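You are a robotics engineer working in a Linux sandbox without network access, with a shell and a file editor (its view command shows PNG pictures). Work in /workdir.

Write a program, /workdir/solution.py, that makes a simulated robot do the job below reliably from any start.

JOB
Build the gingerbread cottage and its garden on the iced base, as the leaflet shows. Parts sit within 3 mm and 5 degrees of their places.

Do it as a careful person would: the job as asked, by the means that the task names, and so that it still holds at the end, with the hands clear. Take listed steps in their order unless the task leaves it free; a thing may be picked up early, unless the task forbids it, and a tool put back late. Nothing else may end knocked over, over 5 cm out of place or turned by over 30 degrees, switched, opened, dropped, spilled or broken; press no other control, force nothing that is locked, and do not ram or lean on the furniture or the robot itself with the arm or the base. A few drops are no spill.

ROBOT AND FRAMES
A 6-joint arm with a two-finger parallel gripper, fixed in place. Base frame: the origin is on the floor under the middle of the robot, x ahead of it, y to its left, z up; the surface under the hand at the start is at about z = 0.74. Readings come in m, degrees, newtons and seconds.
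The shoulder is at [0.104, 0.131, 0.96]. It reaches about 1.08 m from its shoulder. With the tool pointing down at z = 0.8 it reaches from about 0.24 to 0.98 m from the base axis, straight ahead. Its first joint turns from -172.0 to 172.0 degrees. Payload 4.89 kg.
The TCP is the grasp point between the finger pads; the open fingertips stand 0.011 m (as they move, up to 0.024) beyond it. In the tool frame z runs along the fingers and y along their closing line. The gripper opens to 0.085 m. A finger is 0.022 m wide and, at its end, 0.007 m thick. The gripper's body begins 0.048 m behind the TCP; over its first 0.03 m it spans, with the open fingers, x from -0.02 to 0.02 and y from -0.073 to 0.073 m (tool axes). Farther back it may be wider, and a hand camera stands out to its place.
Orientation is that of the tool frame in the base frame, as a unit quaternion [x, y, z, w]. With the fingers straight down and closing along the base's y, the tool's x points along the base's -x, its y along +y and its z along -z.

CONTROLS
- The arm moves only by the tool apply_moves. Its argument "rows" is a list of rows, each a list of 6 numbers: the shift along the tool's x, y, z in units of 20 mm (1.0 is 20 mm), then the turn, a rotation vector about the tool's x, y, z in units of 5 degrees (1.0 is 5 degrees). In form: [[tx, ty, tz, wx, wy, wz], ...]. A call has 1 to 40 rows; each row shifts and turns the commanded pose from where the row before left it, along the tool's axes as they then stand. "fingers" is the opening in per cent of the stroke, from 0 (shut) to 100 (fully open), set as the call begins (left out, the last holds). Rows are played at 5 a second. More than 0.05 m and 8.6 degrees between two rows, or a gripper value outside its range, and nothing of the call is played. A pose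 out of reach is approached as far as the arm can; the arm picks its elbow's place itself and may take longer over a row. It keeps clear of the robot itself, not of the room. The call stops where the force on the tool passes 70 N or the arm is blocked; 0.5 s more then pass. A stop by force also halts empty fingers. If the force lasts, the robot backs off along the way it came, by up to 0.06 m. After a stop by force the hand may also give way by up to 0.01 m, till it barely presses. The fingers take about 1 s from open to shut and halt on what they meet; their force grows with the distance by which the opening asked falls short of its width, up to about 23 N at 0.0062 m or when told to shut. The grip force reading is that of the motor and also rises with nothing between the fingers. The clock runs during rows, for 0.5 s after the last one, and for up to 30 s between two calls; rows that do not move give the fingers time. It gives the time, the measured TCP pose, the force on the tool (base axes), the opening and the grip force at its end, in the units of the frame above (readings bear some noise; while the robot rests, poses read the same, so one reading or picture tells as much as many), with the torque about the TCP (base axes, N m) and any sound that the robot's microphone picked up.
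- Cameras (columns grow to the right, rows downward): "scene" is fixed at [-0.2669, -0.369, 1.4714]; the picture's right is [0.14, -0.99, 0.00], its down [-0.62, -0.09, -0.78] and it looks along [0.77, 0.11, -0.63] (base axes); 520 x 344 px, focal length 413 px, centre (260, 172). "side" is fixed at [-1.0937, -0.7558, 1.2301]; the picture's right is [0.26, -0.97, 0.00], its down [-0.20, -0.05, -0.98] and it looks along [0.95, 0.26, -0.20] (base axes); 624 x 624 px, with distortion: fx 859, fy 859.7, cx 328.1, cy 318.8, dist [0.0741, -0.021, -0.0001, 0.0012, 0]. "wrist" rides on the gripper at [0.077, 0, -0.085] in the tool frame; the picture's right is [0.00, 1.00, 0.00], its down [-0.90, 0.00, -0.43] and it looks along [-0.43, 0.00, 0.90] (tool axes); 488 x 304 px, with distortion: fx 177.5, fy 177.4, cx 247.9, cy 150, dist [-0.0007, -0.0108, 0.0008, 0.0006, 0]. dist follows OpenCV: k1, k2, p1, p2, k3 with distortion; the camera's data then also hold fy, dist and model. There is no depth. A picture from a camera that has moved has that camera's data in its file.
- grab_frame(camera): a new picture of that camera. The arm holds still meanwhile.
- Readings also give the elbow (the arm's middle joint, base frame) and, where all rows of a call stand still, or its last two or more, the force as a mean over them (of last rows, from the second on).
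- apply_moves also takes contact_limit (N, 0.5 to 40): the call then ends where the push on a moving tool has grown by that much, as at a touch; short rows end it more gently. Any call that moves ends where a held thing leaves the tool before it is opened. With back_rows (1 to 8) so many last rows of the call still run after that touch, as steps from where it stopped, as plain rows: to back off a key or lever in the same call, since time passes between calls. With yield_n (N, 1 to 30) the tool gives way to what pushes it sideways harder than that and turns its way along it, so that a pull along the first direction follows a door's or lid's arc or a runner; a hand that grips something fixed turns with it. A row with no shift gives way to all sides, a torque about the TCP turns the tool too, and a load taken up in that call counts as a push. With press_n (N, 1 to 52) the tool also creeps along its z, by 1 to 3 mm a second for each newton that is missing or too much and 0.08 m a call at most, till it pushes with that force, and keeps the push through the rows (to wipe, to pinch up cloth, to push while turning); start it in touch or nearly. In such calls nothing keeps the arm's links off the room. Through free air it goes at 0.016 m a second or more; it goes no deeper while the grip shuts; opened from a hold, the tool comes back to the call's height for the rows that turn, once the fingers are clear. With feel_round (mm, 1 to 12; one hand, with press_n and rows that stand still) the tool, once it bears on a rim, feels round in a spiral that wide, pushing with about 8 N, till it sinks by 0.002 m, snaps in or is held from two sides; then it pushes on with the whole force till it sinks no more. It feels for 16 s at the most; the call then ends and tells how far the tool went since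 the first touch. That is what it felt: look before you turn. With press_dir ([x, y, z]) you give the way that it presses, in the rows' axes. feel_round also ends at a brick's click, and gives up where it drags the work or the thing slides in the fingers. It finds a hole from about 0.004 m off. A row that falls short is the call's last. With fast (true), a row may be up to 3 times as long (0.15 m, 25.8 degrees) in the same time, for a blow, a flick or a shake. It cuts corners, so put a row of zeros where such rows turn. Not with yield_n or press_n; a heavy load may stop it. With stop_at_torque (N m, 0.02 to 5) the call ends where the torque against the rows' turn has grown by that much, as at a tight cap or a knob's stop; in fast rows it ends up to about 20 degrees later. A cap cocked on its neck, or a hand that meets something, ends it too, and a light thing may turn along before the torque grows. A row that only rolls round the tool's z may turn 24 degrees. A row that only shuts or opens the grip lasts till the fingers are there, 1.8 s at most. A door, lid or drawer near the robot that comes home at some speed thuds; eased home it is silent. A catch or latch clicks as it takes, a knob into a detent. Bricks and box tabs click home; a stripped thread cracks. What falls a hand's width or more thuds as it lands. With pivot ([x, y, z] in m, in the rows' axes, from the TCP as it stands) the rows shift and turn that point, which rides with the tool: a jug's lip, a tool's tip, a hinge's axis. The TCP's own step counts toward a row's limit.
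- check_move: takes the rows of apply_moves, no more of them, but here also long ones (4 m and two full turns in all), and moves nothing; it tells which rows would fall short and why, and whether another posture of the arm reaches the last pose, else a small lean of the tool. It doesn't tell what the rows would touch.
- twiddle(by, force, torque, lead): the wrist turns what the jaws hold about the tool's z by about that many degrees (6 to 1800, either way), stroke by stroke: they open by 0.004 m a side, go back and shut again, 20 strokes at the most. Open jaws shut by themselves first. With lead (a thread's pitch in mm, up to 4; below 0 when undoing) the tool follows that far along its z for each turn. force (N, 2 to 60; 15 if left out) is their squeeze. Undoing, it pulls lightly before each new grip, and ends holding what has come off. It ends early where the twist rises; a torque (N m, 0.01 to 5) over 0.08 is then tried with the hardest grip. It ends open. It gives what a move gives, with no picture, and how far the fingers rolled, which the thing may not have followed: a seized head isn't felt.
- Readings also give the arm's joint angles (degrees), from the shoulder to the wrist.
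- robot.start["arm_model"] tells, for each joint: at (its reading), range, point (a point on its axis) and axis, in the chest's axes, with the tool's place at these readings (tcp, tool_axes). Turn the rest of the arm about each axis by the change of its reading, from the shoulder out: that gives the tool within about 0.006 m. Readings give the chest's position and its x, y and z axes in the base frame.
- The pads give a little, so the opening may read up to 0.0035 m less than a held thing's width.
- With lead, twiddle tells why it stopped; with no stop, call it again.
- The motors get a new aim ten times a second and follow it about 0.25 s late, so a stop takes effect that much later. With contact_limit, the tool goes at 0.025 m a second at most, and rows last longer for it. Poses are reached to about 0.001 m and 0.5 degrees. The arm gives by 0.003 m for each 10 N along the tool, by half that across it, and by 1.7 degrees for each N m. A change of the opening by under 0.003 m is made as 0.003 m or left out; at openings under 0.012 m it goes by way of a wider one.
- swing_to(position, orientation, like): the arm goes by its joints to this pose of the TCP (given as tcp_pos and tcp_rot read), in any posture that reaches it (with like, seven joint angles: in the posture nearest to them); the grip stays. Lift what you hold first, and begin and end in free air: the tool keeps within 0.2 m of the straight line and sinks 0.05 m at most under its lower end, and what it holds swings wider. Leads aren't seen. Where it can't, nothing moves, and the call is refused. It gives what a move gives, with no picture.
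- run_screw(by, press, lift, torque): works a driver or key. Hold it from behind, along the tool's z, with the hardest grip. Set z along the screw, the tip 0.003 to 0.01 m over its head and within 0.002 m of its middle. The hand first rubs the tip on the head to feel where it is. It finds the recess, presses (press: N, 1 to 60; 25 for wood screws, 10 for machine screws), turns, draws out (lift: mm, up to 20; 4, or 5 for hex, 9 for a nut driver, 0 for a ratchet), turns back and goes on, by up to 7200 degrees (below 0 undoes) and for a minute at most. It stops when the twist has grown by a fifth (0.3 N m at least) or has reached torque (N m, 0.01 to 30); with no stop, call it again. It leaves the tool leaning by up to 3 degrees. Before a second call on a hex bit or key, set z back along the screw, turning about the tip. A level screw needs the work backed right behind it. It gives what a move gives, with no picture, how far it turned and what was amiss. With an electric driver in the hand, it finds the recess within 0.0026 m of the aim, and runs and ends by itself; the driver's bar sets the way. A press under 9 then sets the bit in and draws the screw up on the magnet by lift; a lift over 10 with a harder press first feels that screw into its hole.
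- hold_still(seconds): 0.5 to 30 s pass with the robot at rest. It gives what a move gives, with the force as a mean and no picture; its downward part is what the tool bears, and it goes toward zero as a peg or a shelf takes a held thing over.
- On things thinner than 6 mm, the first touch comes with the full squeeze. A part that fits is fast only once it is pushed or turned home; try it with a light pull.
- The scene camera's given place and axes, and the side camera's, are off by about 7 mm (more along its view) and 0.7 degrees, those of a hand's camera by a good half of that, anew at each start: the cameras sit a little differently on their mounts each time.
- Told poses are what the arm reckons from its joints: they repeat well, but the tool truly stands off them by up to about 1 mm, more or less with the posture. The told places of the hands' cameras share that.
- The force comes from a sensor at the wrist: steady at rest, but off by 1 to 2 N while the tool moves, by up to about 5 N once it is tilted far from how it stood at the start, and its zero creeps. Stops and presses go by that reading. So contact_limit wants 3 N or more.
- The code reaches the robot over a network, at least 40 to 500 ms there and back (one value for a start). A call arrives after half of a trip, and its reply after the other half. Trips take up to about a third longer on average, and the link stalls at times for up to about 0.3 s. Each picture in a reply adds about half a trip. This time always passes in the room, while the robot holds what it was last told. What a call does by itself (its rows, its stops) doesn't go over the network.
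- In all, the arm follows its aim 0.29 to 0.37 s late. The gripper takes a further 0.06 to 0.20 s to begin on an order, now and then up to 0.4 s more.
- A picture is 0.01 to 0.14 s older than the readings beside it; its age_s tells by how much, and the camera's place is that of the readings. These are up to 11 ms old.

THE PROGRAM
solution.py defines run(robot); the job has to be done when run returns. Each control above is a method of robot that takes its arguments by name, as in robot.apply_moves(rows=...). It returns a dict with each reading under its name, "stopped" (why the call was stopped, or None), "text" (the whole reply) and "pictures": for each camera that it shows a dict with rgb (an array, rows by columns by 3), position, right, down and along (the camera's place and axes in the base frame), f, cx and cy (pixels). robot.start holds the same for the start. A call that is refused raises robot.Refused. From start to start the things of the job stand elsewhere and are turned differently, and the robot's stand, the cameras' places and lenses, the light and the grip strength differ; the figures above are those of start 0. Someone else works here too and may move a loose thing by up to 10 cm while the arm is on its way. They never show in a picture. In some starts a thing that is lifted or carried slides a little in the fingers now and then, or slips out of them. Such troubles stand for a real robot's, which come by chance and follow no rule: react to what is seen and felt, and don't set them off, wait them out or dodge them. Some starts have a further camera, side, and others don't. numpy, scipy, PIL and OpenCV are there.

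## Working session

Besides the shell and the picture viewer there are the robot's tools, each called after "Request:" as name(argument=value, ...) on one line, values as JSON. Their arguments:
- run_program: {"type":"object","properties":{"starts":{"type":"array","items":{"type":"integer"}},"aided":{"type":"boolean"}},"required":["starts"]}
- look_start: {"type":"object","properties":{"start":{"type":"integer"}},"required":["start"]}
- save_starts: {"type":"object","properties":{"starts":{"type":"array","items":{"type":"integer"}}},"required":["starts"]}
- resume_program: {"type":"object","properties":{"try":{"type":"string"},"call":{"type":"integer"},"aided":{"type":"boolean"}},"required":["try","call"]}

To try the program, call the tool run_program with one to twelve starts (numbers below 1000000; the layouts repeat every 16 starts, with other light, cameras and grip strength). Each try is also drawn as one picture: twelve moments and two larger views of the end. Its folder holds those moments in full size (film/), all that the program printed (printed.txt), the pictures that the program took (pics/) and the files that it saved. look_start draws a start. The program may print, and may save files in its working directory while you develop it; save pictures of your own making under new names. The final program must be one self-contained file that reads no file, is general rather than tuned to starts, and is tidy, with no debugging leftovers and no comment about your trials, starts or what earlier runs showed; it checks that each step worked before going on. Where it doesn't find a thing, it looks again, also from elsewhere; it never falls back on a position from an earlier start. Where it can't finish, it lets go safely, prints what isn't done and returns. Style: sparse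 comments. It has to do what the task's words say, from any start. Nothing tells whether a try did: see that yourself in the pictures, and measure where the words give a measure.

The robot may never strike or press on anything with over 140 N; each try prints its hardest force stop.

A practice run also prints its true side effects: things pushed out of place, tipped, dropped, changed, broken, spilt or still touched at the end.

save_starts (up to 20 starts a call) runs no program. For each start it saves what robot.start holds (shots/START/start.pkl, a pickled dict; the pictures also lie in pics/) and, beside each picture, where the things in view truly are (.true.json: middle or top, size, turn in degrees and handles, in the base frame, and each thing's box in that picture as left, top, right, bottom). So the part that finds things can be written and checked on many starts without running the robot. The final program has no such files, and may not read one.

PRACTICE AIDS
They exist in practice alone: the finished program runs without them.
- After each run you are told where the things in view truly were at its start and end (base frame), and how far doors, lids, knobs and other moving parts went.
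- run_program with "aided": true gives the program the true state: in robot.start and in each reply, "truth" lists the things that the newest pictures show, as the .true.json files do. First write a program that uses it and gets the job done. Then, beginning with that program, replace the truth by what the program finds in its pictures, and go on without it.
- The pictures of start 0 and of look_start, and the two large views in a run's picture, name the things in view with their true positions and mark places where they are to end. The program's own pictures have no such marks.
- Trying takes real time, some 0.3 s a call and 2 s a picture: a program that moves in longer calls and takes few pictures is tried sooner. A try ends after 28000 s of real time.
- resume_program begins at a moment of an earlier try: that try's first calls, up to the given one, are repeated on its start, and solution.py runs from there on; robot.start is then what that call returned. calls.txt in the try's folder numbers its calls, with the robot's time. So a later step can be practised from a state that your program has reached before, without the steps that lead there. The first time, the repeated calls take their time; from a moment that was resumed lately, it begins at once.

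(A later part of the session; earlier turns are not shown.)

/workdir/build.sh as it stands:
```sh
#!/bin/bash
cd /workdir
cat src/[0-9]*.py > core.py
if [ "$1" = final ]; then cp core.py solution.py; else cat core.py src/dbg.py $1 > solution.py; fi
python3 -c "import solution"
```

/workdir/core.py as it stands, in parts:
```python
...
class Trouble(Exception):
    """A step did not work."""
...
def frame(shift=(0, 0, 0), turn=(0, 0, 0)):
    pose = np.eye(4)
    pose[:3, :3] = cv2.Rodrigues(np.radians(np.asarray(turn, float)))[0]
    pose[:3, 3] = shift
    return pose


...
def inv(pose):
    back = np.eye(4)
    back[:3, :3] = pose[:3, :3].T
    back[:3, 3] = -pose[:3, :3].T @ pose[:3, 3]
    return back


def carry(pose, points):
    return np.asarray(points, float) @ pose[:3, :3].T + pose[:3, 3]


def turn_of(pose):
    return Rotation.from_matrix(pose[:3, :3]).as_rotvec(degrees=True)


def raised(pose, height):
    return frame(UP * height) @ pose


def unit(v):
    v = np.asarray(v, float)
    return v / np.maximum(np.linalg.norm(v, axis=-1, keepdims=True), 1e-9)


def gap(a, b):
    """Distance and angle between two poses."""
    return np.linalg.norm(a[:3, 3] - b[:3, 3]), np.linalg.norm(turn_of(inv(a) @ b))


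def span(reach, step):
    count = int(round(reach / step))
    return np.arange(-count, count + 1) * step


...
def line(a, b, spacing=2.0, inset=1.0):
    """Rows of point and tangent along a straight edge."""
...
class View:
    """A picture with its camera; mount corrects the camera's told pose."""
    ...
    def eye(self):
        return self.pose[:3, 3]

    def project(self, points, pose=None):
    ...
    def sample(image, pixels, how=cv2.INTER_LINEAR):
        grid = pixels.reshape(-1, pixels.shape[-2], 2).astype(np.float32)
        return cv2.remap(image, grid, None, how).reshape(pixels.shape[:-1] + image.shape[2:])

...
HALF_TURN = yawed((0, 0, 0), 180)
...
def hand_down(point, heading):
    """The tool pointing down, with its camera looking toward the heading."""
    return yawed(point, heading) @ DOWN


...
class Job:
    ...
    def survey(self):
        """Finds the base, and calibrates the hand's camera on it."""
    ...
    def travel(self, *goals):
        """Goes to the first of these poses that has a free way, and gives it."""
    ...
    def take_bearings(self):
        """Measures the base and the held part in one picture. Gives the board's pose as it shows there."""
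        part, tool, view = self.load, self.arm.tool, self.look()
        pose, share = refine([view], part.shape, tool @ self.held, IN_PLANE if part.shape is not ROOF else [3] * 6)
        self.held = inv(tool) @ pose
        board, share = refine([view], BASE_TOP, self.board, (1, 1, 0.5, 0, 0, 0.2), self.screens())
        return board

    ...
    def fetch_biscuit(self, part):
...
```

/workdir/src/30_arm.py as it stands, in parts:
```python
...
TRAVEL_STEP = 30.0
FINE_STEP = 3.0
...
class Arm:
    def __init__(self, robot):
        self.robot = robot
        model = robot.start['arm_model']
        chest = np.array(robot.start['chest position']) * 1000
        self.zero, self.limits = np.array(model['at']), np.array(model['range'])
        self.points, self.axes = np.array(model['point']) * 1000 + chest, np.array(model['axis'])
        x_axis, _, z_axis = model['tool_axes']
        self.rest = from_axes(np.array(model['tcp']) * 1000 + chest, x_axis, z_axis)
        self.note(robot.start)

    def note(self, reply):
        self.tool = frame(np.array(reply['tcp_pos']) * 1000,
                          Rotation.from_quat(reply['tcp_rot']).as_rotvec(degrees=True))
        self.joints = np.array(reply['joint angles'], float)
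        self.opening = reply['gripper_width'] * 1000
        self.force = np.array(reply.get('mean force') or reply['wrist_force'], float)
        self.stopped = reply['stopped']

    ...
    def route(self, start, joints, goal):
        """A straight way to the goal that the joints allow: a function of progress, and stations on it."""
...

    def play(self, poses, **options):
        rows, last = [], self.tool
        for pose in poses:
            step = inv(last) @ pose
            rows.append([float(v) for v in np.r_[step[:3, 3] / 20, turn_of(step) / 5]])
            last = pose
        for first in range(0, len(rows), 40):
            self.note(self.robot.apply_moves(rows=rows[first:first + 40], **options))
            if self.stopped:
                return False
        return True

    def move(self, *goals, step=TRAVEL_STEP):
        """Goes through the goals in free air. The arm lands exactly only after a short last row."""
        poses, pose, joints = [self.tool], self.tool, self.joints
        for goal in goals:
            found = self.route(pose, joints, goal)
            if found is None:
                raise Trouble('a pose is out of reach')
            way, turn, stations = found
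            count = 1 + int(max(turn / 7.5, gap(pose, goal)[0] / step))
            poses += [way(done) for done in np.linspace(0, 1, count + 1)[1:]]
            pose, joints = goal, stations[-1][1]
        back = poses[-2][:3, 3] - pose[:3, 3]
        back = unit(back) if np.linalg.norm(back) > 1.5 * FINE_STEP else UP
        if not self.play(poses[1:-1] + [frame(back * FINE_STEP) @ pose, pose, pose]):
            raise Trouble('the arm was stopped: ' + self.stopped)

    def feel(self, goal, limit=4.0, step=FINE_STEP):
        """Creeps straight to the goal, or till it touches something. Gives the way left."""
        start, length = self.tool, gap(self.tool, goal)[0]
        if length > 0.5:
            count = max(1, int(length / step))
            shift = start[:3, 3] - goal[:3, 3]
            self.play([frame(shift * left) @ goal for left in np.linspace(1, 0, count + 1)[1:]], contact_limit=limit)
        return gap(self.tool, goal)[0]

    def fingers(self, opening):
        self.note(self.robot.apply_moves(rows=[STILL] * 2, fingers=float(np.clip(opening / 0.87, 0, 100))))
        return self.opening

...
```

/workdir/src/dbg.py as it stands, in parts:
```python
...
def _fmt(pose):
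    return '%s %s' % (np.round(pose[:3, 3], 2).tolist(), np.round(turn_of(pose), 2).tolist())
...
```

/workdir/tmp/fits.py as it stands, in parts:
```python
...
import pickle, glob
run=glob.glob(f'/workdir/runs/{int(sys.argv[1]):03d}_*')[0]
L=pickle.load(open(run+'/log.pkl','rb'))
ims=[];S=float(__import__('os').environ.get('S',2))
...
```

View /workdir/tmp/a.png

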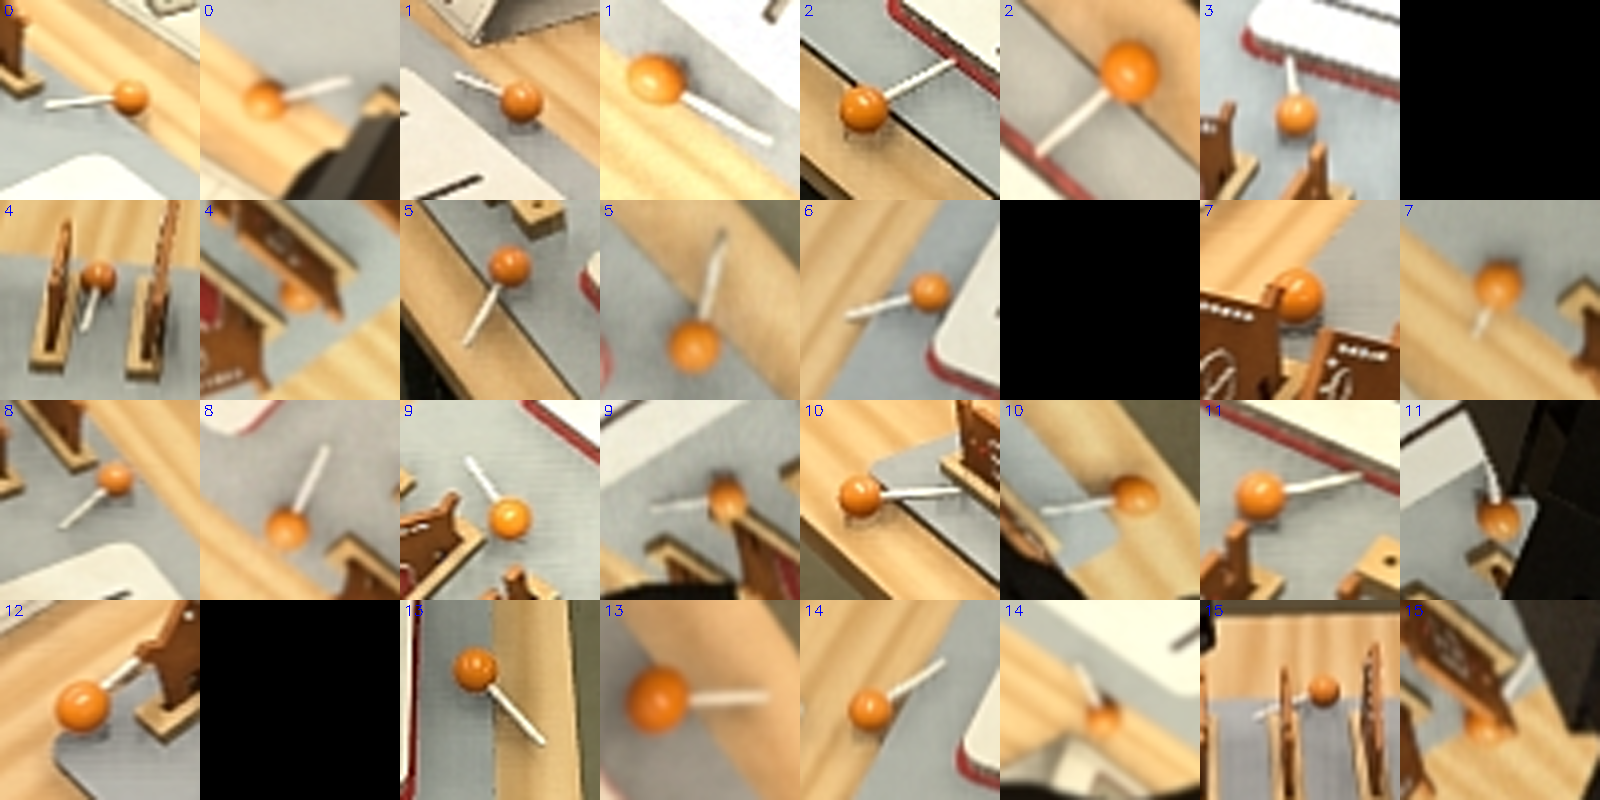

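```bash
cd /workdir && python3 - <<'E'
import re
s=open('src/30_arm.py').read()
a=s.index("    def play(self")
b=s.index("    def fingers(self")
new='''    def play(self, poses, **options):
        """Rows count from the commanded pose, which no reading tells, so aim keeps track of it."""
        for first in range(0, len(poses), 40):
            batch = poses[first:first + 40]
            steps = [inv(last) @ pose for last, pose in zip([self.aim] + batch, batch)]
            rows = [[float(v) for v in np.r_[step[:3, 3] / 20, turn_of(step) / 5]] for step in steps]
            self.note(self.robot.apply_moves(rows=rows, **options))
            self.aim = self.tool if self.stopped else batch[-1]
            if self.stopped:
                return False
        return True

    def move(self, *goals, step=TRAVEL_STEP):
        """Goes through the goals in free air."""
        poses, pose, joints = [], self.aim, self.joints
        for goal in goals:
            found = self.route(pose, joints, goal)
            if found is None:
                raise Trouble('a pose is out of reach')
            way, turn, stations = found
            count = 1 + int(max(turn / 7.5, gap(pose, goal)[0] / step))
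            poses += [way(done) for done in np.linspace(0, 1, count + 1)[1:]]
            pose, joints = goal, stations[-1][1]
        if not self.play(poses + [pose]):
            raise Trouble('the arm was stopped: ' + self.stopped)
        miss = inv(self.aim) @ self.tool
        self.aim = self.aim @ frame(0.3 * miss[:3, 3], 0.3 * turn_of(miss))

    def land(self, goal):
        """Comes down exactly on the goal. The joints stick in small moves, so each try starts from above."""
        for _ in range(4):
            self.move(raised(goal, 14), goal, step=8)
            if np.linalg.norm((self.tool - goal)[:2, 3]) + gap(self.tool, goal)[1] < 0.55:
                break

    def feel(self, goal, limit=4.0, step=FINE_STEP):
        """Creeps straight to the goal, or till it touches something. Gives the way left."""
        shift = self.aim[:3, 3] - goal[:3, 3]
        count = 1 + int(np.linalg.norm(shift) / step)
        if self.play([frame(shift * left) @ goal for left in np.linspace(1, 0, count + 1)[1:]], contact_limit=limit):
            return 0.0
        left = (self.tool - goal)[:3, 3] @ unit(shift)
        self.aim = frame(unit(shift) * left) @ goal
        return left

'''
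s=s[:a]+new+s[b:]
s=s.replace("        self.note(robot.start)\n","        self.note(robot.start)\n        self.aim = self.tool\n")
open('src/30_arm.py','w').write(s)
E
cat > tmp/exp2.py <<'E'

def _run(robot):
    self=Job(robot); self.survey(); arm=self.arm
    part=self.parts[0]; self.fetch_biscuit(part)
    ways = [part.place @ turn for turn in (np.eye(4), HALF_TURN)]
    facing = self.board @ hand_down((0, 0, 0), part.heading)
    place = min(ways, key=lambda way: gap(self.board @ way @ inv(self.held), facing)[1])
    self.travel(raised(self.board @ place @ inv(self.held), part.entry + 8))
    for dx,dy in [(0,0),(0,0),(.5,0),(1,0),(1.5,0),(2.2,0),(3,0),(-.5,0),(-1,0),(-1.5,0),(-2.2,0),(-3,0),(0,.5),(0,1),(0,1.5),(0,2.2),(0,-.5),(0,-1),(0,-1.5),(0,-2.2),(0,0)]:
        board=self.take_bearings()
        g0=board @ place @ inv(self.held)
        goal=board @ place @ frame((dx,dy,0)) @ inv(self.held)
        arm.land(raised(goal,part.entry+3))
        rel=lambda: _fmt(inv(board@place)@arm.tool@self.held)
        print('OFFSET',dx,dy,'landed',rel())
        left=arm.feel(raised(goal,-2),5)
        print('   stop',rel(),arm.force,arm.reply['torque'])
        if left>3:
            arm.play([raised(arm.aim,-1),raised(arm.aim,-2),raised(arm.aim,-2),raised(arm.aim,-2),raised(arm.aim,-2)])
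            print('   push',rel(),np.round(inv(board@place)[:3,:3]@arm.force,1),arm.reply['torque'])
        arm.move(raised(goal,part.entry+8),step=6)
E
./build.sh tmp/exp2.py
```

```text
(no output)
```

Request:
run_program(starts=[7])

```text
start 7: the program ran to its end; ended at 230 s after 152 calls; force stops 0; side effects: cottage wall is still touched; picture: runs/008_start7/film.png
truly, at the start (base frame, m): gingerbread wall middle [0.633, 0.003, 0.783], turned -135.0 degrees; gingerbread wall middle [0.682, -0.046, 0.783], turned -135.0 degrees; door gable middle [0.732, -0.096, 0.809], turned -135.0 degrees; window gable middle [0.781, -0.145, 0.809], turned -135.0 degrees; gingerbread roof middle [0.258, -0.385, 0.763], turned -45.0 degrees; gingerbread roof middle [0.329, -0.456, 0.763], turned -45.0 degrees; striped candy stick middle [0.212, -0.502, 0.77], turned -135.0 degrees; notched tree biscuit middle [0.406, -0.513, 0.791], turned -135.0 degrees; pointed tree biscuit middle [0.336, -0.583, 0.802], turned -135.0 degrees; orange lollipop middle [0.739, -0.249, 0.756], turned -112.0 degrees; iced cottage base middle [0.491, -0.279, 0.759], turned -135.0 degrees; grey biscuit board middle [0.491, -0.279, 0.755], turned -135.0 degrees; cottage leaflet middle [0.865, -0.396, 0.873], turned -147.0 degrees
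truly, at the end (base frame, m): gingerbread wall middle [0.547, -0.236, 0.806], turned 135.0 degrees; gingerbread wall middle [0.682, -0.046, 0.783], turned -135.0 degrees; door gable middle [0.732, -0.096, 0.809], turned -135.0 degrees; window gable middle [0.781, -0.145, 0.809], turned -135.0 degrees; gingerbread roof middle [0.258, -0.385, 0.763], turned -45.0 degrees; gingerbread roof middle [0.329, -0.456, 0.763], turned -45.0 degrees; striped candy stick middle [0.212, -0.502, 0.77], turned -135.0 degrees; notched tree biscuit middle [0.406, -0.513, 0.791], turned -135.0 degrees; pointed tree biscuit middle [0.336, -0.583, 0.802], turned -135.0 degrees; orange lollipop middle [0.738, -0.252, 0.756], turned -114.0 degrees; iced cottage base middle [0.491, -0.28, 0.759], turned -135.0 degrees; grey biscuit board middle [0.491, -0.279, 0.755], turned -135.0 degrees; cottage leaflet middle [0.865, -0.396, 0.873], turned -147.0 degrees
6.96] [0.23, -0.16, -90.03]
  fit#44 BASE_TOP views [29] share 0.98 moved [0.38, 0.17, 0.18] [0.0, 0.0, 0.08] at [0.38, 0.17, 0.18] [0.0, 0.0, 0.08]
  landed off 0.40 mm 0.28 deg
  landed off 0.39 mm 0.28 deg
OFFSET 0 -1 landed [0.06, -0.52, 13.28] [0.25, 0.04, -0.11]
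  feel left 14.49 [ -2.03  -0.16 -14.35] stop [-0.4  0.4  1.1] w 6.9
   stop [-0.44, -0.75, 12.47] [0.16, 0.26, -0.1] [-0.4  0.4  1.1] [-0.16, -0.17, 0.02]
   push [-0.31, -0.98, 12.18] [-0.25, 0.33, -0.18] [2.7 0.6 4.3] [-0.19, -0.19, 0.0]
  landed off 0.63 mm 0.28 deg
  fit#45 WALL views [30] share 0.55 moved [-0.7, 0.18, -0.47] [-0.14, -0.26, 0.11] at [-72.57, 6.38, 25.41] [-0.46, 0.18, -89.88]
  fit#46 BASE_TOP views [30] share 1.00 moved [0.52, -0.14, 0.24] [0.0, 0.0, 0.12] at [0.52, -0.14, 0.24] [0.0, 0.0, 0.12]
OFFSET 0 -1.5 landed [-0.06, -1.58, 12.86] [0.06, -0.11, -0.03]
  feel left 13.06 [ -2.4    0.26 -12.85] stop [-0.4  0.2  1.2] w 6.9
   stop [-0.55, -1.79, 11.06] [0.06, -0.11, -0.03] [-0.4  0.2  1.2] [-0.1, -0.14, 0.02]
   push [-0.54, -1.77, 10.64] [0.08, 0.15, -0.03] [2.6 0.4 3.8] [-0.16, -0.21, 0.02]
  landed off 0.92 mm 0.13 deg
  fit#47 WALL views [31] share 0.62 moved [-1.71, -0.0, -0.27] [0.02, 0.99, 0.07] at [-72.3, 6.97, 25.92] [0.76, 0.63, -89.84]
  fit#48 BASE_TOP views [31] share 0.99 moved [0.44, -0.15, 0.32] [0.0, 0.0, 0.04] at [0.44, -0.15, 0.32] [0.0, 0.0, 0.04]
  landed off 0.42 mm 0.39 deg
  landed off 0.60 mm 0.33 deg
  landed off 0.35 mm 0.33 deg
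  landed off 0.25 mm 0.33 deg
OFFSET 0 -2.2 landed [0.15, -2.08, 12.94] [-0.05, -0.29, 0.16]
  feel left 13.03 [ -1.81  -0.27 -12.91] stop [-1.6  0.   0.5] w 6.9
   stop [-0.62, -2.24, 11.03] [-0.19, 0.29, -0.34] [-1.6  0.   0.5] [-0.01, -0.16, 0.06]
   push [-0.45, -2.17, 10.41] [-0.06, 0.59, -0.24] [2.4 1.4 3.9] [-0.1, -0.15, 0.05]
  landed off 0.33 mm 0.42 deg
  fit#49 WALL views [32] share 0.43 moved [-0.67, 0.03, 0.02] [0.02, 0.69, 0.06] at [-73.87, 5.5, 26.36] [0.75, 0.84, -90.14]
  fit#50 BASE_TOP views [32] share 0.96 moved [0.3, -0.01, 0.25] [0.0, 0.0, 0.08] at [0.3, -0.01, 0.25] [0.0, 0.0, 0.08]
  landed off 0.30 mm 0.49 deg
  landed off 0.28 mm 0.29 deg
OFFSET 0 0 landed [0.16, -0.03, 12.74] [-0.04, -0.22, -0.19]
  feel left 13.64 [ -1.77   0.02 -13.52] stop [-1.1  0.7  0.2] w 6.9
   stop [-0.29, -0.1, 11.64] [0.02, -0.07, -0.19] [-1.1  0.7  0.2] [-0.08, -0.15, 0.02]
   push [-0.01, -0.24, 11.03] [-0.06, 0.14, 0.07] [1.5 0.1 3.1] [-0.08, -0.17, -0.1]
  landed off 0.54 mm 0.31 deg
END t=230 cpu 9 views 33
```

```bash
cd /workdir && cut -c1-170 runs/008*/printed.txt | grep -v "landed off"
```

```text
  fit#0 BASE_TOP views [3] share 0.97 moved [-1.06, -1.11, -2.55] [0.0, 0.0, 0.43] at [493.06, -280.67, 747.45] [-0.0, -0.0, -134.57]
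  fit#1 BASE_TOP views [4] share 1.00 moved [-0.52, -0.18, -0.18] [-0.03, -0.01, -0.04] at [0.48, -1.18, -0.18] [-0.03, -0.01, -0.04]
  fit#2 BASE_TOP views [5] share 0.99 moved [-0.48, -0.25, 0.55] [0.14, -0.14, -0.08] at [0.52, -0.25, 0.55] [0.14, -0.14, -0.08]
  fit#3 BASE_TOP views [6] share 1.00 moved [-0.08, 0.52, -0.13] [-0.05, -0.06, -0.03] at [-0.08, -2.48, -0.13] [-0.05, -0.06, -0.03]
  fit#4 BASE_TOP views [7] share 0.95 moved [-0.29, 0.11, 0.28] [-0.07, 0.01, -0.05] at [-0.29, -2.89, 0.28] [-0.07, 0.01, -0.05]
  fit#5 BASE_TOP views [8] share 1.00 moved [0.55, -0.26, 0.04] [0.14, -0.04, -0.01] at [-1.45, -0.26, 0.04] [0.14, -0.04, -0.01]
  fit#6 BASE_TOP views [9] share 1.00 moved [0.36, -0.27, -0.2] [0.04, -0.08, -0.03] at [-0.64, -0.27, -0.2] [0.04, -0.08, -0.03]
  mount [1.12, 0.12, -1.84] [0.03, -0.01, 0.26] board [492.48, -279.29, 749.19] [-0.0, -0.0, -134.84]
== fetch_biscuit ['left wall'] t=27 cpu 6
  fit#7 WALL views [10] share 0.72 moved [-0.78, 0.03, -0.02] [0.24, -0.0, 0.19] at [-300.78, -99.97, -0.02] [-0.46, -0.0, 0.19]
  fit#8 WALL views [10, 11] share 0.80 moved [0.24, -0.59, -0.1] [-0.58, -0.02, -0.29] at [-300.54, -100.56, -0.12] [-1.05, -0.02, -0.1]
  feel left 0.00 [-0.45 -0.01 -0.63]  [-0.5  0.6  0. ] w 23.1
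  shut -> 6.9 [-0.28  0.17 -0.01] 22.7
  fit#9 WALL views [12] share 0.75 moved [-1.55, -0.14, -1.24] [0.08, 0.93, -0.05] at [-72.19, 6.71, 24.96] [0.91, 0.52, -89.89]
  fit#10 BASE_TOP views [12] share 0.98 moved [0.16, 0.26, 0.3] [0.0, 0.0, 0.05] at [0.16, 0.26, 0.3] [0.0, 0.0, 0.05]
OFFSET 0 0 landed [-0.04, -0.13, 13.04] [-0.23, -0.03, 0.05]
  feel left 6.54 [-0.76 -0.36 -6.55] stop [ 2.  -1.5 -1.5] w 6.9
   stop [-1.25, 0.05, 4.55] [-0.26, 0.33, 0.05] [ 2.  -1.5 -1.5] [-0.13, -0.15, -0.02]
   push [-0.48, -0.08, 4.54] [-0.19, -0.14, 0.05] [-3.4 -0.6  4.1] [0.03, 0.03, -0.03]
  fit#11 WALL views [13] share 0.77 moved [-0.59, -0.36, -0.31] [0.11, 0.27, -0.16] at [-72.1, 5.68, 26.43] [0.17, 0.12, -89.95]
  fit#12 BASE_TOP views [13] share 0.99 moved [-0.1, 0.02, 0.23] [0.0, 0.0, 0.03] at [-0.1, 0.02, 0.23] [0.0, 0.0, 0.03]
OFFSET 0 0 landed [-0.06, -0.21, 13.3] [0.03, 0.18, 0.02]
  feel left 7.30 [-0.41  0.26 -7.3 ] stop [ 0.3 -0.3 -0.4] w 6.9
   stop [-0.76, -0.21, 5.3] [0.03, 0.18, 0.02] [ 0.3 -0.3 -0.4] [-0.03, -0.09, 0.0]
   push [-0.89, 0.09, 4.5] [-0.14, -0.01, 0.07] [-2.8  0.5  1.9] [-0.14, -0.09, 0.06]
  fit#13 WALL views [14] share 0.76 moved [0.3, 0.16, 0.24] [-0.14, -0.28, 0.22] at [-72.1, 4.1, 26.27] [-0.38, -0.18, -89.84]
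  fit#14 BASE_TOP views [14] share 0.99 moved [0.15, 0.15, 0.15] [0.0, 0.0, 0.03] at [0.15, 0.15, 0.15] [0.0, 0.0, 0.03]
OFFSET 0.5 0 landed [0.81, -0.18, 13.12] [-0.13, -0.36, 0.13]
  feel left 7.32 [-0.86  0.03 -7.33] stop [-0.1 -0.7 -0.1] w 6.9
   stop [-0.7, -0.01, 5.32] [0.02, 0.2, 0.24] [-0.1 -0.7 -0.1] [-0.05, -0.15, 0.02]
   push [-0.4, 0.04, 5.42] [0.12, 0.24, 0.28] [-3.2  0.6  3.8] [-0.01, -0.01, 0.05]
  fit#15 WALL views [15] share 0.75 moved [-0.27, -0.2, -0.72] [0.36, 0.14, 0.4] at [-71.79, 4.62, 25.55] [0.51, -0.15, -89.44]
  fit#16 BASE_TOP views [15] share 0.99 moved [-0.04, -0.16, 0.07] [0.0, 0.0, 0.05] at [-0.04, -0.16, 0.07] [0.0, 0.0, 0.05]
OFFSET 1 0 landed [0.93, 0.07, 12.79] [-0.15, 0.12, 0.15]
  feel left 7.98 [-0.08 -0.05 -7.99] stop [-0.7 -0.4  0.3] w 6.9
   stop [0.65, -0.07, 5.99] [-0.15, 0.12, 0.15] [-0.7 -0.4  0.3] [0.07, -0.07, 0.02]
   push [0.95, -0.09, 5.58] [-0.17, -0.14, -0.0] [-0.1  0.1  1.9] [0.06, 0.1, 0.01]
  fit#17 WALL views [16] share 0.85 moved [0.41, -0.34, 0.65] [0.02, -0.59, -0.01] at [-71.98, 3.17, 27.0] [-0.52, -0.38, -89.97]
  fit#18 BASE_TOP views [16] share 0.98 moved [-0.06, 0.04, 0.18] [0.0, 0.0, 0.05] at [-0.06, 0.04, 0.18] [0.0, 0.0, 0.05]
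OFFSET 1.5 0 landed [1.16, -0.03, 13.92] [0.06, -0.02, 0.03]
  feel left 8.03 [-0.17  0.44 -8.02] stop [-0.4  0.1  0.1] w 6.9
   stop [1.42, -0.26, 6.02] [0.1, -0.12, 0.03] [-0.4  0.1  0.1] [-0.03, -0.07, 0.01]
   push [1.48, -0.14, 5.72] [0.15, -0.23, 0.14] [0.1 0.5 2.1] [0.1, 0.0, 0.02]
  fit#19 WALL views [17] share 0.86 moved [0.35, 0.01, -0.25] [-0.18, -0.46, 0.05] at [-72.22, 3.33, 26.66] [-0.47, -0.28, -89.88]
  fit#20 BASE_TOP views [17] share 0.98 moved [-0.05, -0.08, 0.32] [0.0, 0.0, 0.06] at [-0.05, -0.08, 0.32] [0.0, 0.0, 0.06]
OFFSET 2.2 0 landed [2.29, -0.21, 13.54] [-0.04, -0.08, 0.01]
  feel left 7.34 [-0.08 -0.16 -7.34] stop [-0.6  0.4  0.2] w 6.9
   stop [2.3, 0.32, 5.34] [0.11, -0.14, 0.01] [-0.6  0.4  0.2] [-0.05, -0.08, 0.01]
   push [2.39, 0.22, 4.93] [0.09, -0.39, 0.01] [0.9 0.2 2.5] [-0.01, 0.02, 0.02]
  fit#21 WALL views [18] share 0.85 moved [0.58, 0.1, -0.43] [-0.08, -0.9, 0.03] at [-72.16, 2.1, 26.23] [-0.86, -0.68, -89.89]
  fit#22 BASE_TOP views [18] share 1.00 moved [0.01, -0.05, 0.07] [0.0, 0.0, 0.05] at [0.01, -0.05, 0.07] [0.0, 0.0, 0.05]
OFFSET 3 0 landed [2.16, -0.21, 13.08] [0.02, 0.2, 0.06]
  feel left 7.57 [-0.39 -0.51 -7.57] stop [ 0.1 -0.4  0.6] w 6.9
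   stop [2.64, 0.61, 5.58] [0.07, 0.09, 0.06] [ 0.1 -0.4  0.6] [0.07, -0.02, 0.03]
   push [2.9, 0.4, 5.06] [0.31, -0.19, 0.21] [-0.4  0.7  3.7] [0.11, 0.12, 0.06]
  fit#23 WALL views [19] share 0.87 moved [-0.01, -0.16, 0.04] [-0.03, -0.43, -0.04] at [-71.92, 1.84, 26.39] [-0.29, -0.42, -89.94]
  fit#24 BASE_TOP views [19] share 1.00 moved [-0.05, -0.21, 0.08] [0.0, 0.0, 0.06] at [-0.05, -0.21, 0.08] [0.0, 0.0, 0.06]
OFFSET -0.5 0 landed [-0.63, -0.4, 12.93] [-0.2, -0.07, 0.0]
  feel left 6.23 [-1.08  0.04 -6.2 ] stop [ 0.7 -1.3  0.2] w 6.9
   stop [-1.64, -0.23, 4.24] [-0.18, 0.19, 0.0] [ 0.7 -1.3  0.2] [-0.05, -0.16, 0.02]
   push [-1.59, -0.78, 3.84] [-0.29, 0.14, 0.01] [-2.7  0.1  3.8] [0.05, -0.01, 0.0]
  fit#25 WALL views [20] share 0.79 moved [0.27, -0.06, 0.25] [-0.11, -0.01, -0.01] at [-72.3, 5.0, 26.66] [-0.3, 0.18, -89.94]
  fit#26 BASE_TOP views [20] share 1.00 moved [-0.01, -0.44, 0.15] [0.0, 0.0, 0.06] at [-0.01, -0.44, 0.15] [0.0, 0.0, 0.06]
OFFSET -1 0 landed [-0.49, 0.13, 13.21] [0.1, -0.16, 0.1]
  feel left 5.11 [-1.37  0.13 -5.08] stop [ 1.2 -1.5 -0.4] w 6.9
   stop [-2.22, 0.07, 3.11] [0.16, -0.01, 0.1] [ 1.2 -1.5 -0.4] [0.01, -0.03, 0.02]
   push [-1.89, 0.08, 3.21] [0.06, -0.06, 0.1] [-2.6 -0.4  1.9] [0.07, -0.03, 0.04]
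  fit#27 WALL views [21] share 0.80 moved [0.84, -0.1, 0.47] [-0.16, -0.64, -0.11] at [-71.91, 5.06, 27.42] [-0.68, -0.59, -89.95]
  fit#28 BASE_TOP views [21] share 1.00 moved [-0.01, -0.16, 0.18] [0.0, 0.0, 0.07] at [-0.01, -0.16, 0.18] [0.0, 0.0, 0.07]
OFFSET -1.5 0 landed [-1.55, 0.26, 12.95] [0.25, -0.06, -0.14]
  feel left 1.16 [-0.86  0.18 -1.13] stop [-0.2 -0.1  0.5] w 6.9
   stop [-2.38, 0.08, -0.84] [0.21, 0.05, -0.14] [-0.2 -0.1  0.5] [-0.02, -0.03, 0.02]
  fit#29 WALL views [22] share 0.85 moved [-0.0, -0.17, 0.27] [-0.09, -0.13, 0.05] at [-72.11, 6.56, 26.51] [0.03, -0.16, -90.01]
  fit#30 BASE_TOP views [22] share 1.00 moved [-0.13, -0.33, 0.12] [0.0, 0.0, 0.11] at [-0.13, -0.33, 0.12] [0.0, 0.0, 0.11]
OFFSET -2.2 0 landed [-2.55, 0.02, 12.81] [-0.01, 0.23, -0.12]
  feel left 0.00 [-0.33  0.04 -1.19]  [-1.1  0.4  2.2] w 6.9
   stop [-2.89, -0.1, -0.78] [-0.05, 0.34, -0.02] [-1.1  0.4  2.2] [-0.04, -0.1, 0.02]
  fit#31 WALL views [23] share 0.85 moved [0.02, -0.17, -0.01] [0.02, 0.18, -0.1] at [-72.29, 7.2, 26.22] [0.34, 0.32, -90.0]
  fit#32 BASE_TOP views [23] share 1.00 moved [-0.21, -0.22, 0.17] [0.0, 0.0, 0.07] at [-0.21, -0.22, 0.17] [0.0, 0.0, 0.07]
OFFSET -3 0 landed [-3.24, -0.13, 13.54] [-0.34, -0.22, -0.17]
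  feel left 7.44 [-0.34 -0.01 -7.43] stop [-0.7  0.6 -0.5] w 6.9
   stop [-2.93, 0.26, 5.43] [0.24, -0.12, 0.33] [-0.7  0.6 -0.5] [0.1, -0.08, 0.0]
   push [-2.81, 0.34, 4.33] [0.13, -0.16, 0.33] [ 1.2 -0.9  0.8] [0.02, -0.03, -0.04]
  fit#33 WALL views [24] share 0.79 moved [1.5, 0.04, 1.03] [-0.05, -0.72, -0.13] at [-71.69, 5.82, 27.73] [-0.45, -0.69, -89.63]
  fit#34 BASE_TOP views [24] share 1.00 moved [-0.03, -0.33, 0.16] [0.0, 0.0, 0.07] at [-0.03, -0.33, 0.16] [0.0, 0.0, 0.07]
OFFSET 0 0.5 landed [-0.69, 0.27, 13.99] [-0.17, 0.02, -0.31]
  feel left 0.00 [-0.09  0.25 -1.29]  [-0.5  0.7  3. ] w 6.9
   stop [-0.15, 0.3, -0.71] [0.05, 0.11, 0.05] [-0.5  0.7  3. ] [-0.11, -0.2, -0.01]
  fit#35 WALL views [25] share 0.80 moved [2.43, -0.25, 1.77] [-0.08, -1.34, -0.07] at [-71.88, 2.02, 28.11] [-0.92, -1.11, -89.96]
  fit#36 BASE_TOP views [25] share 1.00 moved [-0.02, -0.33, 0.16] [0.0, 0.0, 0.09] at [-0.02, -0.33, 0.16] [0.0, 0.0, 0.09]
OFFSET 0 1 landed [0.14, 1.03, 12.45] [0.15, -0.17, -0.04]
  feel left 8.85 [-0.25  0.23 -8.86] stop [-0.1  0.4  0.6] w 6.9
   stop [-0.0, 0.23, 6.86] [-0.43, 0.34, -0.13] [-0.1  0.4  0.6] [0.04, -0.05, 0.03]
   push [0.35, 0.5, 6.06] [-0.13, 0.21, -0.14] [ 2.5 -2.3  2.7] [0.12, -0.11, 0.0]
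  fit#37 WALL views [26] share 0.81 moved [2.16, -0.14, 2.03] [-0.14, -0.45, -0.2] at [-71.43, 2.48, 27.93] [-0.32, -0.14, -90.15]
  fit#38 BASE_TOP views [26] share 1.00 moved [0.31, 0.11, 0.24] [0.0, 0.0, 0.04] at [0.31, 0.11, 0.24] [0.0, 0.0, 0.04]
OFFSET 0 1.5 landed [0.03, 2.15, 14.08] [0.11, -0.21, 0.16]
  feel left 14.18 [ -1.89  -0.37 -14.07] stop [-1.   0.5  2.9] w 6.9
   stop [-0.77, 1.77, 12.18] [0.02, 0.0, 0.06] [-1.   0.5  2.9] [0.04, -0.07, 0.02]
   push [-0.04, 1.58, 12.28] [-0.03, 0.11, 0.06] [0.8 0.7 5.3] [0.16, 0.09, 0.02]
  fit#39 WALL views [27] share 0.60 moved [3.22, -0.19, 0.88] [0.16, -1.92, -0.04] at [-70.22, 2.15, 26.87] [-1.16, -1.18, -89.81]
  fit#40 BASE_TOP views [27] share 1.00 moved [0.29, -0.17, 0.17] [0.0, 0.0, 0.02] at [0.29, -0.17, 0.17] [0.0, 0.0, 0.02]
OFFSET 0 2.2 landed [0.32, 2.02, 13.62] [-0.09, -0.04, 0.13]
  feel left 14.52 [ -1.72   0.08 -14.42] stop [-0.9  0.7  3.5] w 6.9
   stop [-0.2, 2.01, 12.51] [-0.03, 0.11, 0.13] [-0.9  0.7  3.5] [0.04, 0.0, 0.02]
   push [-0.01, 2.15, 12.31] [0.03, 0.26, 0.12] [1.5 0.3 5.8] [0.07, 0.07, 0.01]
  fit#41 WALL views [28] share 0.61 moved [2.82, -0.05, 1.16] [-0.04, -0.99, -0.07] at [-69.68, 2.2, 27.02] [-0.59, -0.57, -89.92]
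  fit#42 BASE_TOP views [28] share 1.00 moved [0.26, -0.09, 0.27] [0.0, 0.0, 0.08] at [0.26, -0.09, 0.27] [0.0, 0.0, 0.08]
OFFSET 0 -0.5 landed [-0.24, -0.38, 13.09] [0.08, -0.07, -0.06]
  feel left 14.19 [ -1.8    0.08 -14.08] stop [-0.5  0.4  0.1] w 6.9
   stop [-0.04, -0.54, 12.18] [0.14, 0.08, -0.16] [-0.5  0.4  0.1] [-0.05, -0.06, 0.01]
   push [0.01, -0.55, 11.77] [0.2, 0.23, -0.17] [2.2 0.3 4.7] [-0.1, -0.17, -0.01]
  fit#43 WALL views [29] share 0.45 moved [-0.63, 0.03, 0.41] [0.07, 0.07, 0.06] at [-72.29, 4.86, 26.96] [0.23, -0.16, -90.03]
  fit#44 BASE_TOP views [29] share 0.98 moved [0.38, 0.17, 0.18] [0.0, 0.0, 0.08] at [0.38, 0.17, 0.18] [0.0, 0.0, 0.08]
OFFSET 0 -1 landed [0.06, -0.52, 13.28] [0.25, 0.04, -0.11]
  feel left 14.49 [ -2.03  -0.16 -14.35] stop [-0.4  0.4  1.1] w 6.9
   stop [-0.44, -0.75, 12.47] [0.16, 0.26, -0.1] [-0.4  0.4  1.1] [-0.16, -0.17, 0.02]
   push [-0.31, -0.98, 12.18] [-0.25, 0.33, -0.18] [2.7 0.6 4.3] [-0.19, -0.19, 0.0]
  fit#45 WALL views [30] share 0.55 moved [-0.7, 0.18, -0.47] [-0.14, -0.26, 0.11] at [-72.57, 6.38, 25.41] [-0.46, 0.18, -89.88]
  fit#46 BASE_TOP views [30] share 1.00 moved [0.52, -0.14, 0.24] [0.0, 0.0, 0.12] at [0.52, -0.14, 0.24] [0.0, 0.0, 0.12]
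OFFSET 0 -1.5 landed [-0.06, -1.58, 12.86] [0.06, -0.11, -0.03]
  feel left 13.06 [ -2.4    0.26 -12.85] stop [-0.4  0.2  1.2] w 6.9
   stop [-0.55, -1.79, 11.06] [0.06, -0.11, -0.03] [-0.4  0.2  1.2] [-0.1, -0.14, 0.02]
   push [-0.54, -1.77, 10.64] [0.08, 0.15, -0.03] [2.6 0.4 3.8] [-0.16, -0.21, 0.02]
  fit#47 WALL views [31] share 0.62 moved [-1.71, -0.0, -0.27] [0.02, 0.99, 0.07] at [-72.3, 6.97, 25.92] [0.76, 0.63, -89.84]
  fit#48 BASE_TOP views [31] share 0.99 moved [0.44, -0.15, 0.32] [0.0, 0.0, 0.04] at [0.44, -0.15, 0.32] [0.0, 0.0, 0.04]
OFFSET 0 -2.2 landed [0.15, -2.08, 12.94] [-0.05, -0.29, 0.16]
  feel left 13.03 [ -1.81  -0.27 -12.91] stop [-1.6  0.   0.5] w 6.9
   stop [-0.62, -2.24, 11.03] [-0.19, 0.29, -0.34] [-1.6  0.   0.5] [-0.01, -0.16, 0.06]
   push [-0.45, -2.17, 10.41] [-0.06, 0.59, -0.24] [2.4 1.4 3.9] [-0.1, -0.15, 0.05]
  fit#49 WALL views [32] share 0.43 moved [-0.67, 0.03, 0.02] [0.02, 0.69, 0.06] at [-73.87, 5.5, 26.36] [0.75, 0.84, -90.14]
  fit#50 BASE_TOP views [32] share 0.96 moved [0.3, -0.01, 0.25] [0.0, 0.0, 0.08] at [0.3, -0.01, 0.25] [0.0, 0.0, 0.08]
OFFSET 0 0 landed [0.16, -0.03, 12.74] [-0.04, -0.22, -0.19]
  feel left 13.64 [ -1.77   0.02 -13.52] stop [-1.1  0.7  0.2] w 6.9
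   stop [-0.29, -0.1, 11.64] [0.02, -0.07, -0.19] [-1.1  0.7  0.2] [-0.08, -0.15, 0.02]
   push [-0.01, -0.24, 11.03] [-0.06, 0.14, 0.07] [1.5 0.1 3.1] [-0.08, -0.17, -0.1]
END t=230 cpu 9 views 33
```

```bash
cd /workdir && cat > tmp/strip.py <<'E'
import sys; sys.path.insert(0,'/workdir')
from core import *
import pickle, glob
run=glob.glob(f'/workdir/runs/{int(sys.argv[1]):03d}_*')[0]
L=pickle.load(open(run+'/log.pkl','rb'))
ims=[]
for n in map(int,sys.argv[2:]):
    im=L['views'][n][0]['rgb'][20:260,234:262,::-1]
    im=(255*(im/255.)**0.6).astype('u1')
    im=cv2.resize(im,None,fx=4,fy=4,interpolation=cv2.INTER_CUBIC)
    cv2.putText(im,str(n),(5,18),0,0.55,(0,255,255),1,cv2.LINE_AA); ims.append(im)
cv2.imwrite('/workdir/tmp/b.png',np.hstack(ims))
E
python3 tmp/strip.py 8 12 13 14 16 18 20 22 23 24 25 26 27 28 32; S=4 python3 tmp/fits.py 8 9
```

```text
(no output)
```

View /workdir/tmp/b.png

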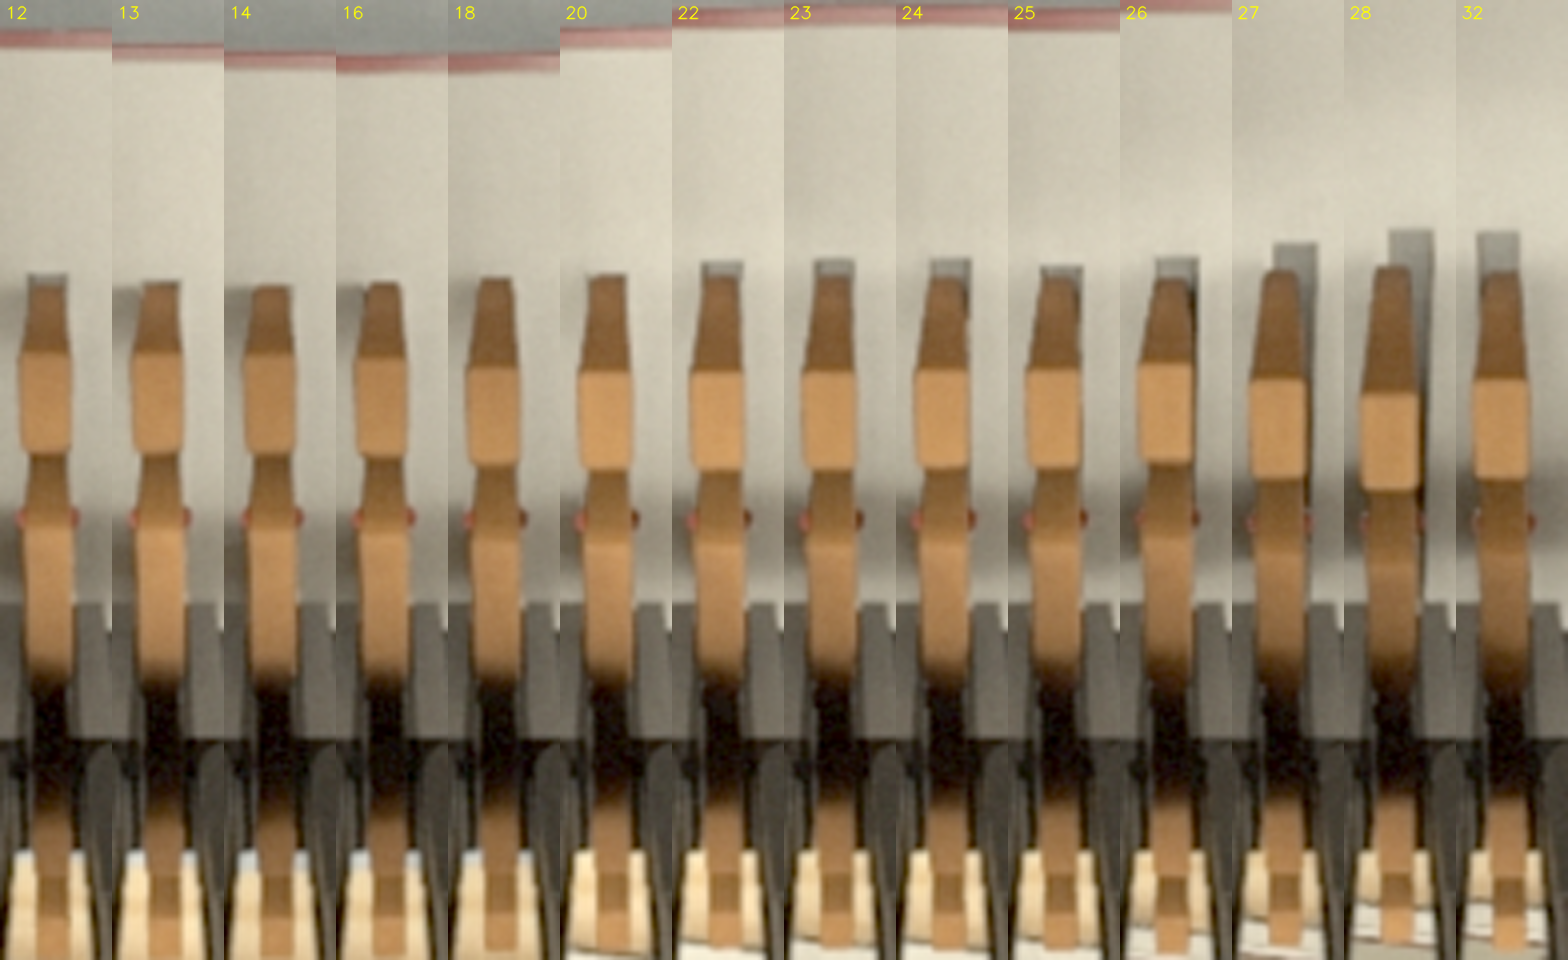

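View /workdir/tmp/a.png

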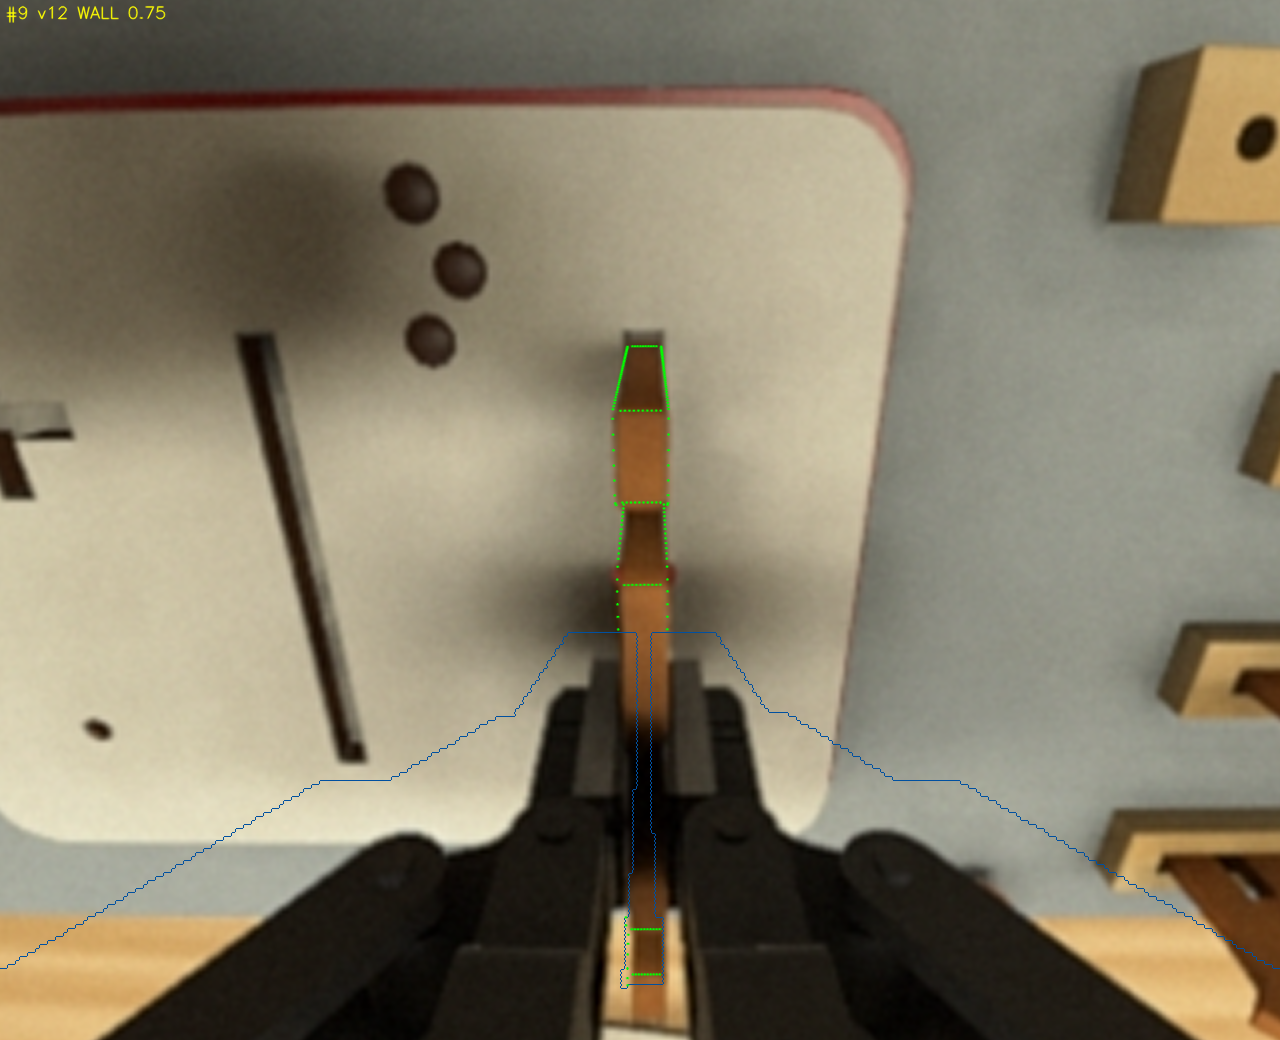

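```bash
cd /workdir && cat > tmp/rect.py <<'E'
import sys; sys.path.insert(0,'/workdir')
from core import *
import pickle, glob
run=glob.glob(f'/workdir/runs/008_*')[0]
L=pickle.load(open(run+'/log.pkl','rb'))
board=L['fits'][7][6]; mount=L['views'][10][1]
rows=[]
for cy in (-53.7,63.7):
  ims=[]
  for n in (4,5,6,7,8,9):
    pic,_,tool,op=L['views'][n]; v=View(pic,mount,tool,op)
    g=np.stack(np.meshgrid(span(10,0.08),span(10,0.08)),-1)+(-72,cy)
    P=carry(board,np.dstack([g,np.full(g.shape[:2],18.)]))
    im=View.sample(v.rgb,v.project(P),cv2.INTER_CUBIC).clip(0,255)[:,:,::-1].astype('u1').copy()
    c=125
    for x in (-4.2,4.2): cv2.line(im,(int(c+x/.08),0),(int(c+x/.08),250),(0,255,0),1)
    cv2.line(im,(0,c),(250,c),(0,255,0),1)
    cv2.putText(im,'%d eye %s'%(n,np.round(carry(inv(board),v.eye)).astype(int)),(3,15),0,0.45,(255,0,0),1)
    ims.append(im)
  rows.append(np.hstack(ims))
cv2.imwrite('tmp/a.png',np.vstack(rows))
E
python3 tmp/rect.py; ls runs/005*/ runs/005*/film; cat runs/005*/printed.txt | tail -20 | cut -c1-200
```

```text
runs/005_start7/:
calls.txt
film
film.png
log.pkl
pics
printed.txt
solution.py

runs/005_start7/film:
00_0s.png
01_6s.png
02_11s.png
03_17s.png
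04_23s.png
05_28s.png
06_39s.png
07_45s.png
08_51s.png
09_55s.png
10_61s.png
11_63s.png
over 51.2 [ 0.  -0.  -0.1] [-0.15 -0.06  0.08] [0.0, 0.9, -0.5] [-0.37, 0.22, -0.33] [-0.13, 0.0, 0.01] 0.0069 22.8 None
over 53.0 [ 0.3 -0.2 -0.4] [-0.11  0.04  0.08] [0.4, 0.2, -0.3] [0.21, -0.26, -0.64] [-0.03, 0.05, 0.02] 0.0069 22.0 None
over 54.6 [ 0.2 -0.3 -0.4] [-0.11  0.04  0.08] [0.1, 0.2, -0.5] [0.35, -0.02, -0.34] [-0.02, 0.02, 0.02] 0.0069 22.7 None
ins 56.9 [ -0.4   0.1 -16.3] [-0.11  0.04  0.08] [-0.7, -0.4, 0.0] None [0.04, -0.1, 0.01] 0.0069 22.4 stopped in row 8: the force on the tool changed by as much as was asked; the commanded pose now l
clock: 56.9
tcp_pos: [0.4872, -0.2913, 0.8224]
tcp_rot: [0.382, 0.924, -0.001, 0.0]
wrist_force: [-0.7, -0.4, 0.0]
torque: [0.04, -0.1, 0.01]
gripper_width: 0.0069
gripper_force: 22.4
joint angles: [-49.3, 19.6, 0.0, 119.4, 139.0, 90.1, -4.4]
elbow: [0.1581, -0.1031, 1.3599]
joints allow a turn about the tool's z of: [180.0, -170.0]
chest position: [-0.0, 0.0, 0.9601]
chest axes: [[1.0, 0.0, 0.0], [0.0, 1.0, 0.0], [0.0, 0.0, 1.0]]
stopped in row 8: the force on the tool changed by as much as was asked; the commanded pose now lies on the row's line, as far along as the tool got
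zero 58.3 [ -0.4   0.2 -16.3] [-0.11  0.04  0.08] [-0.7, -0.6, 0.1] [-0.61, -0.31, 0.41] [0.09, -0.09, 0.01] 0.0069 22.4 None
zero 59.7 [ -0.4   0.2 -16.3] [-0.11  0.04  0.08] [-0.3, -0.3, 0.2] [-0.62, -0.28, 0.37] [0.01, -0.07, 0.02] 0.0069 22.3 None
open 61.4 [ -0.5   0.1 -16.3] [ 0.42 -0.18  0.08] [-1.1, -0.6, 0.6] [-0.91, -0.43, 0.51] [0.08, -0.15, 0.01] 0.0261 0.0 None
```

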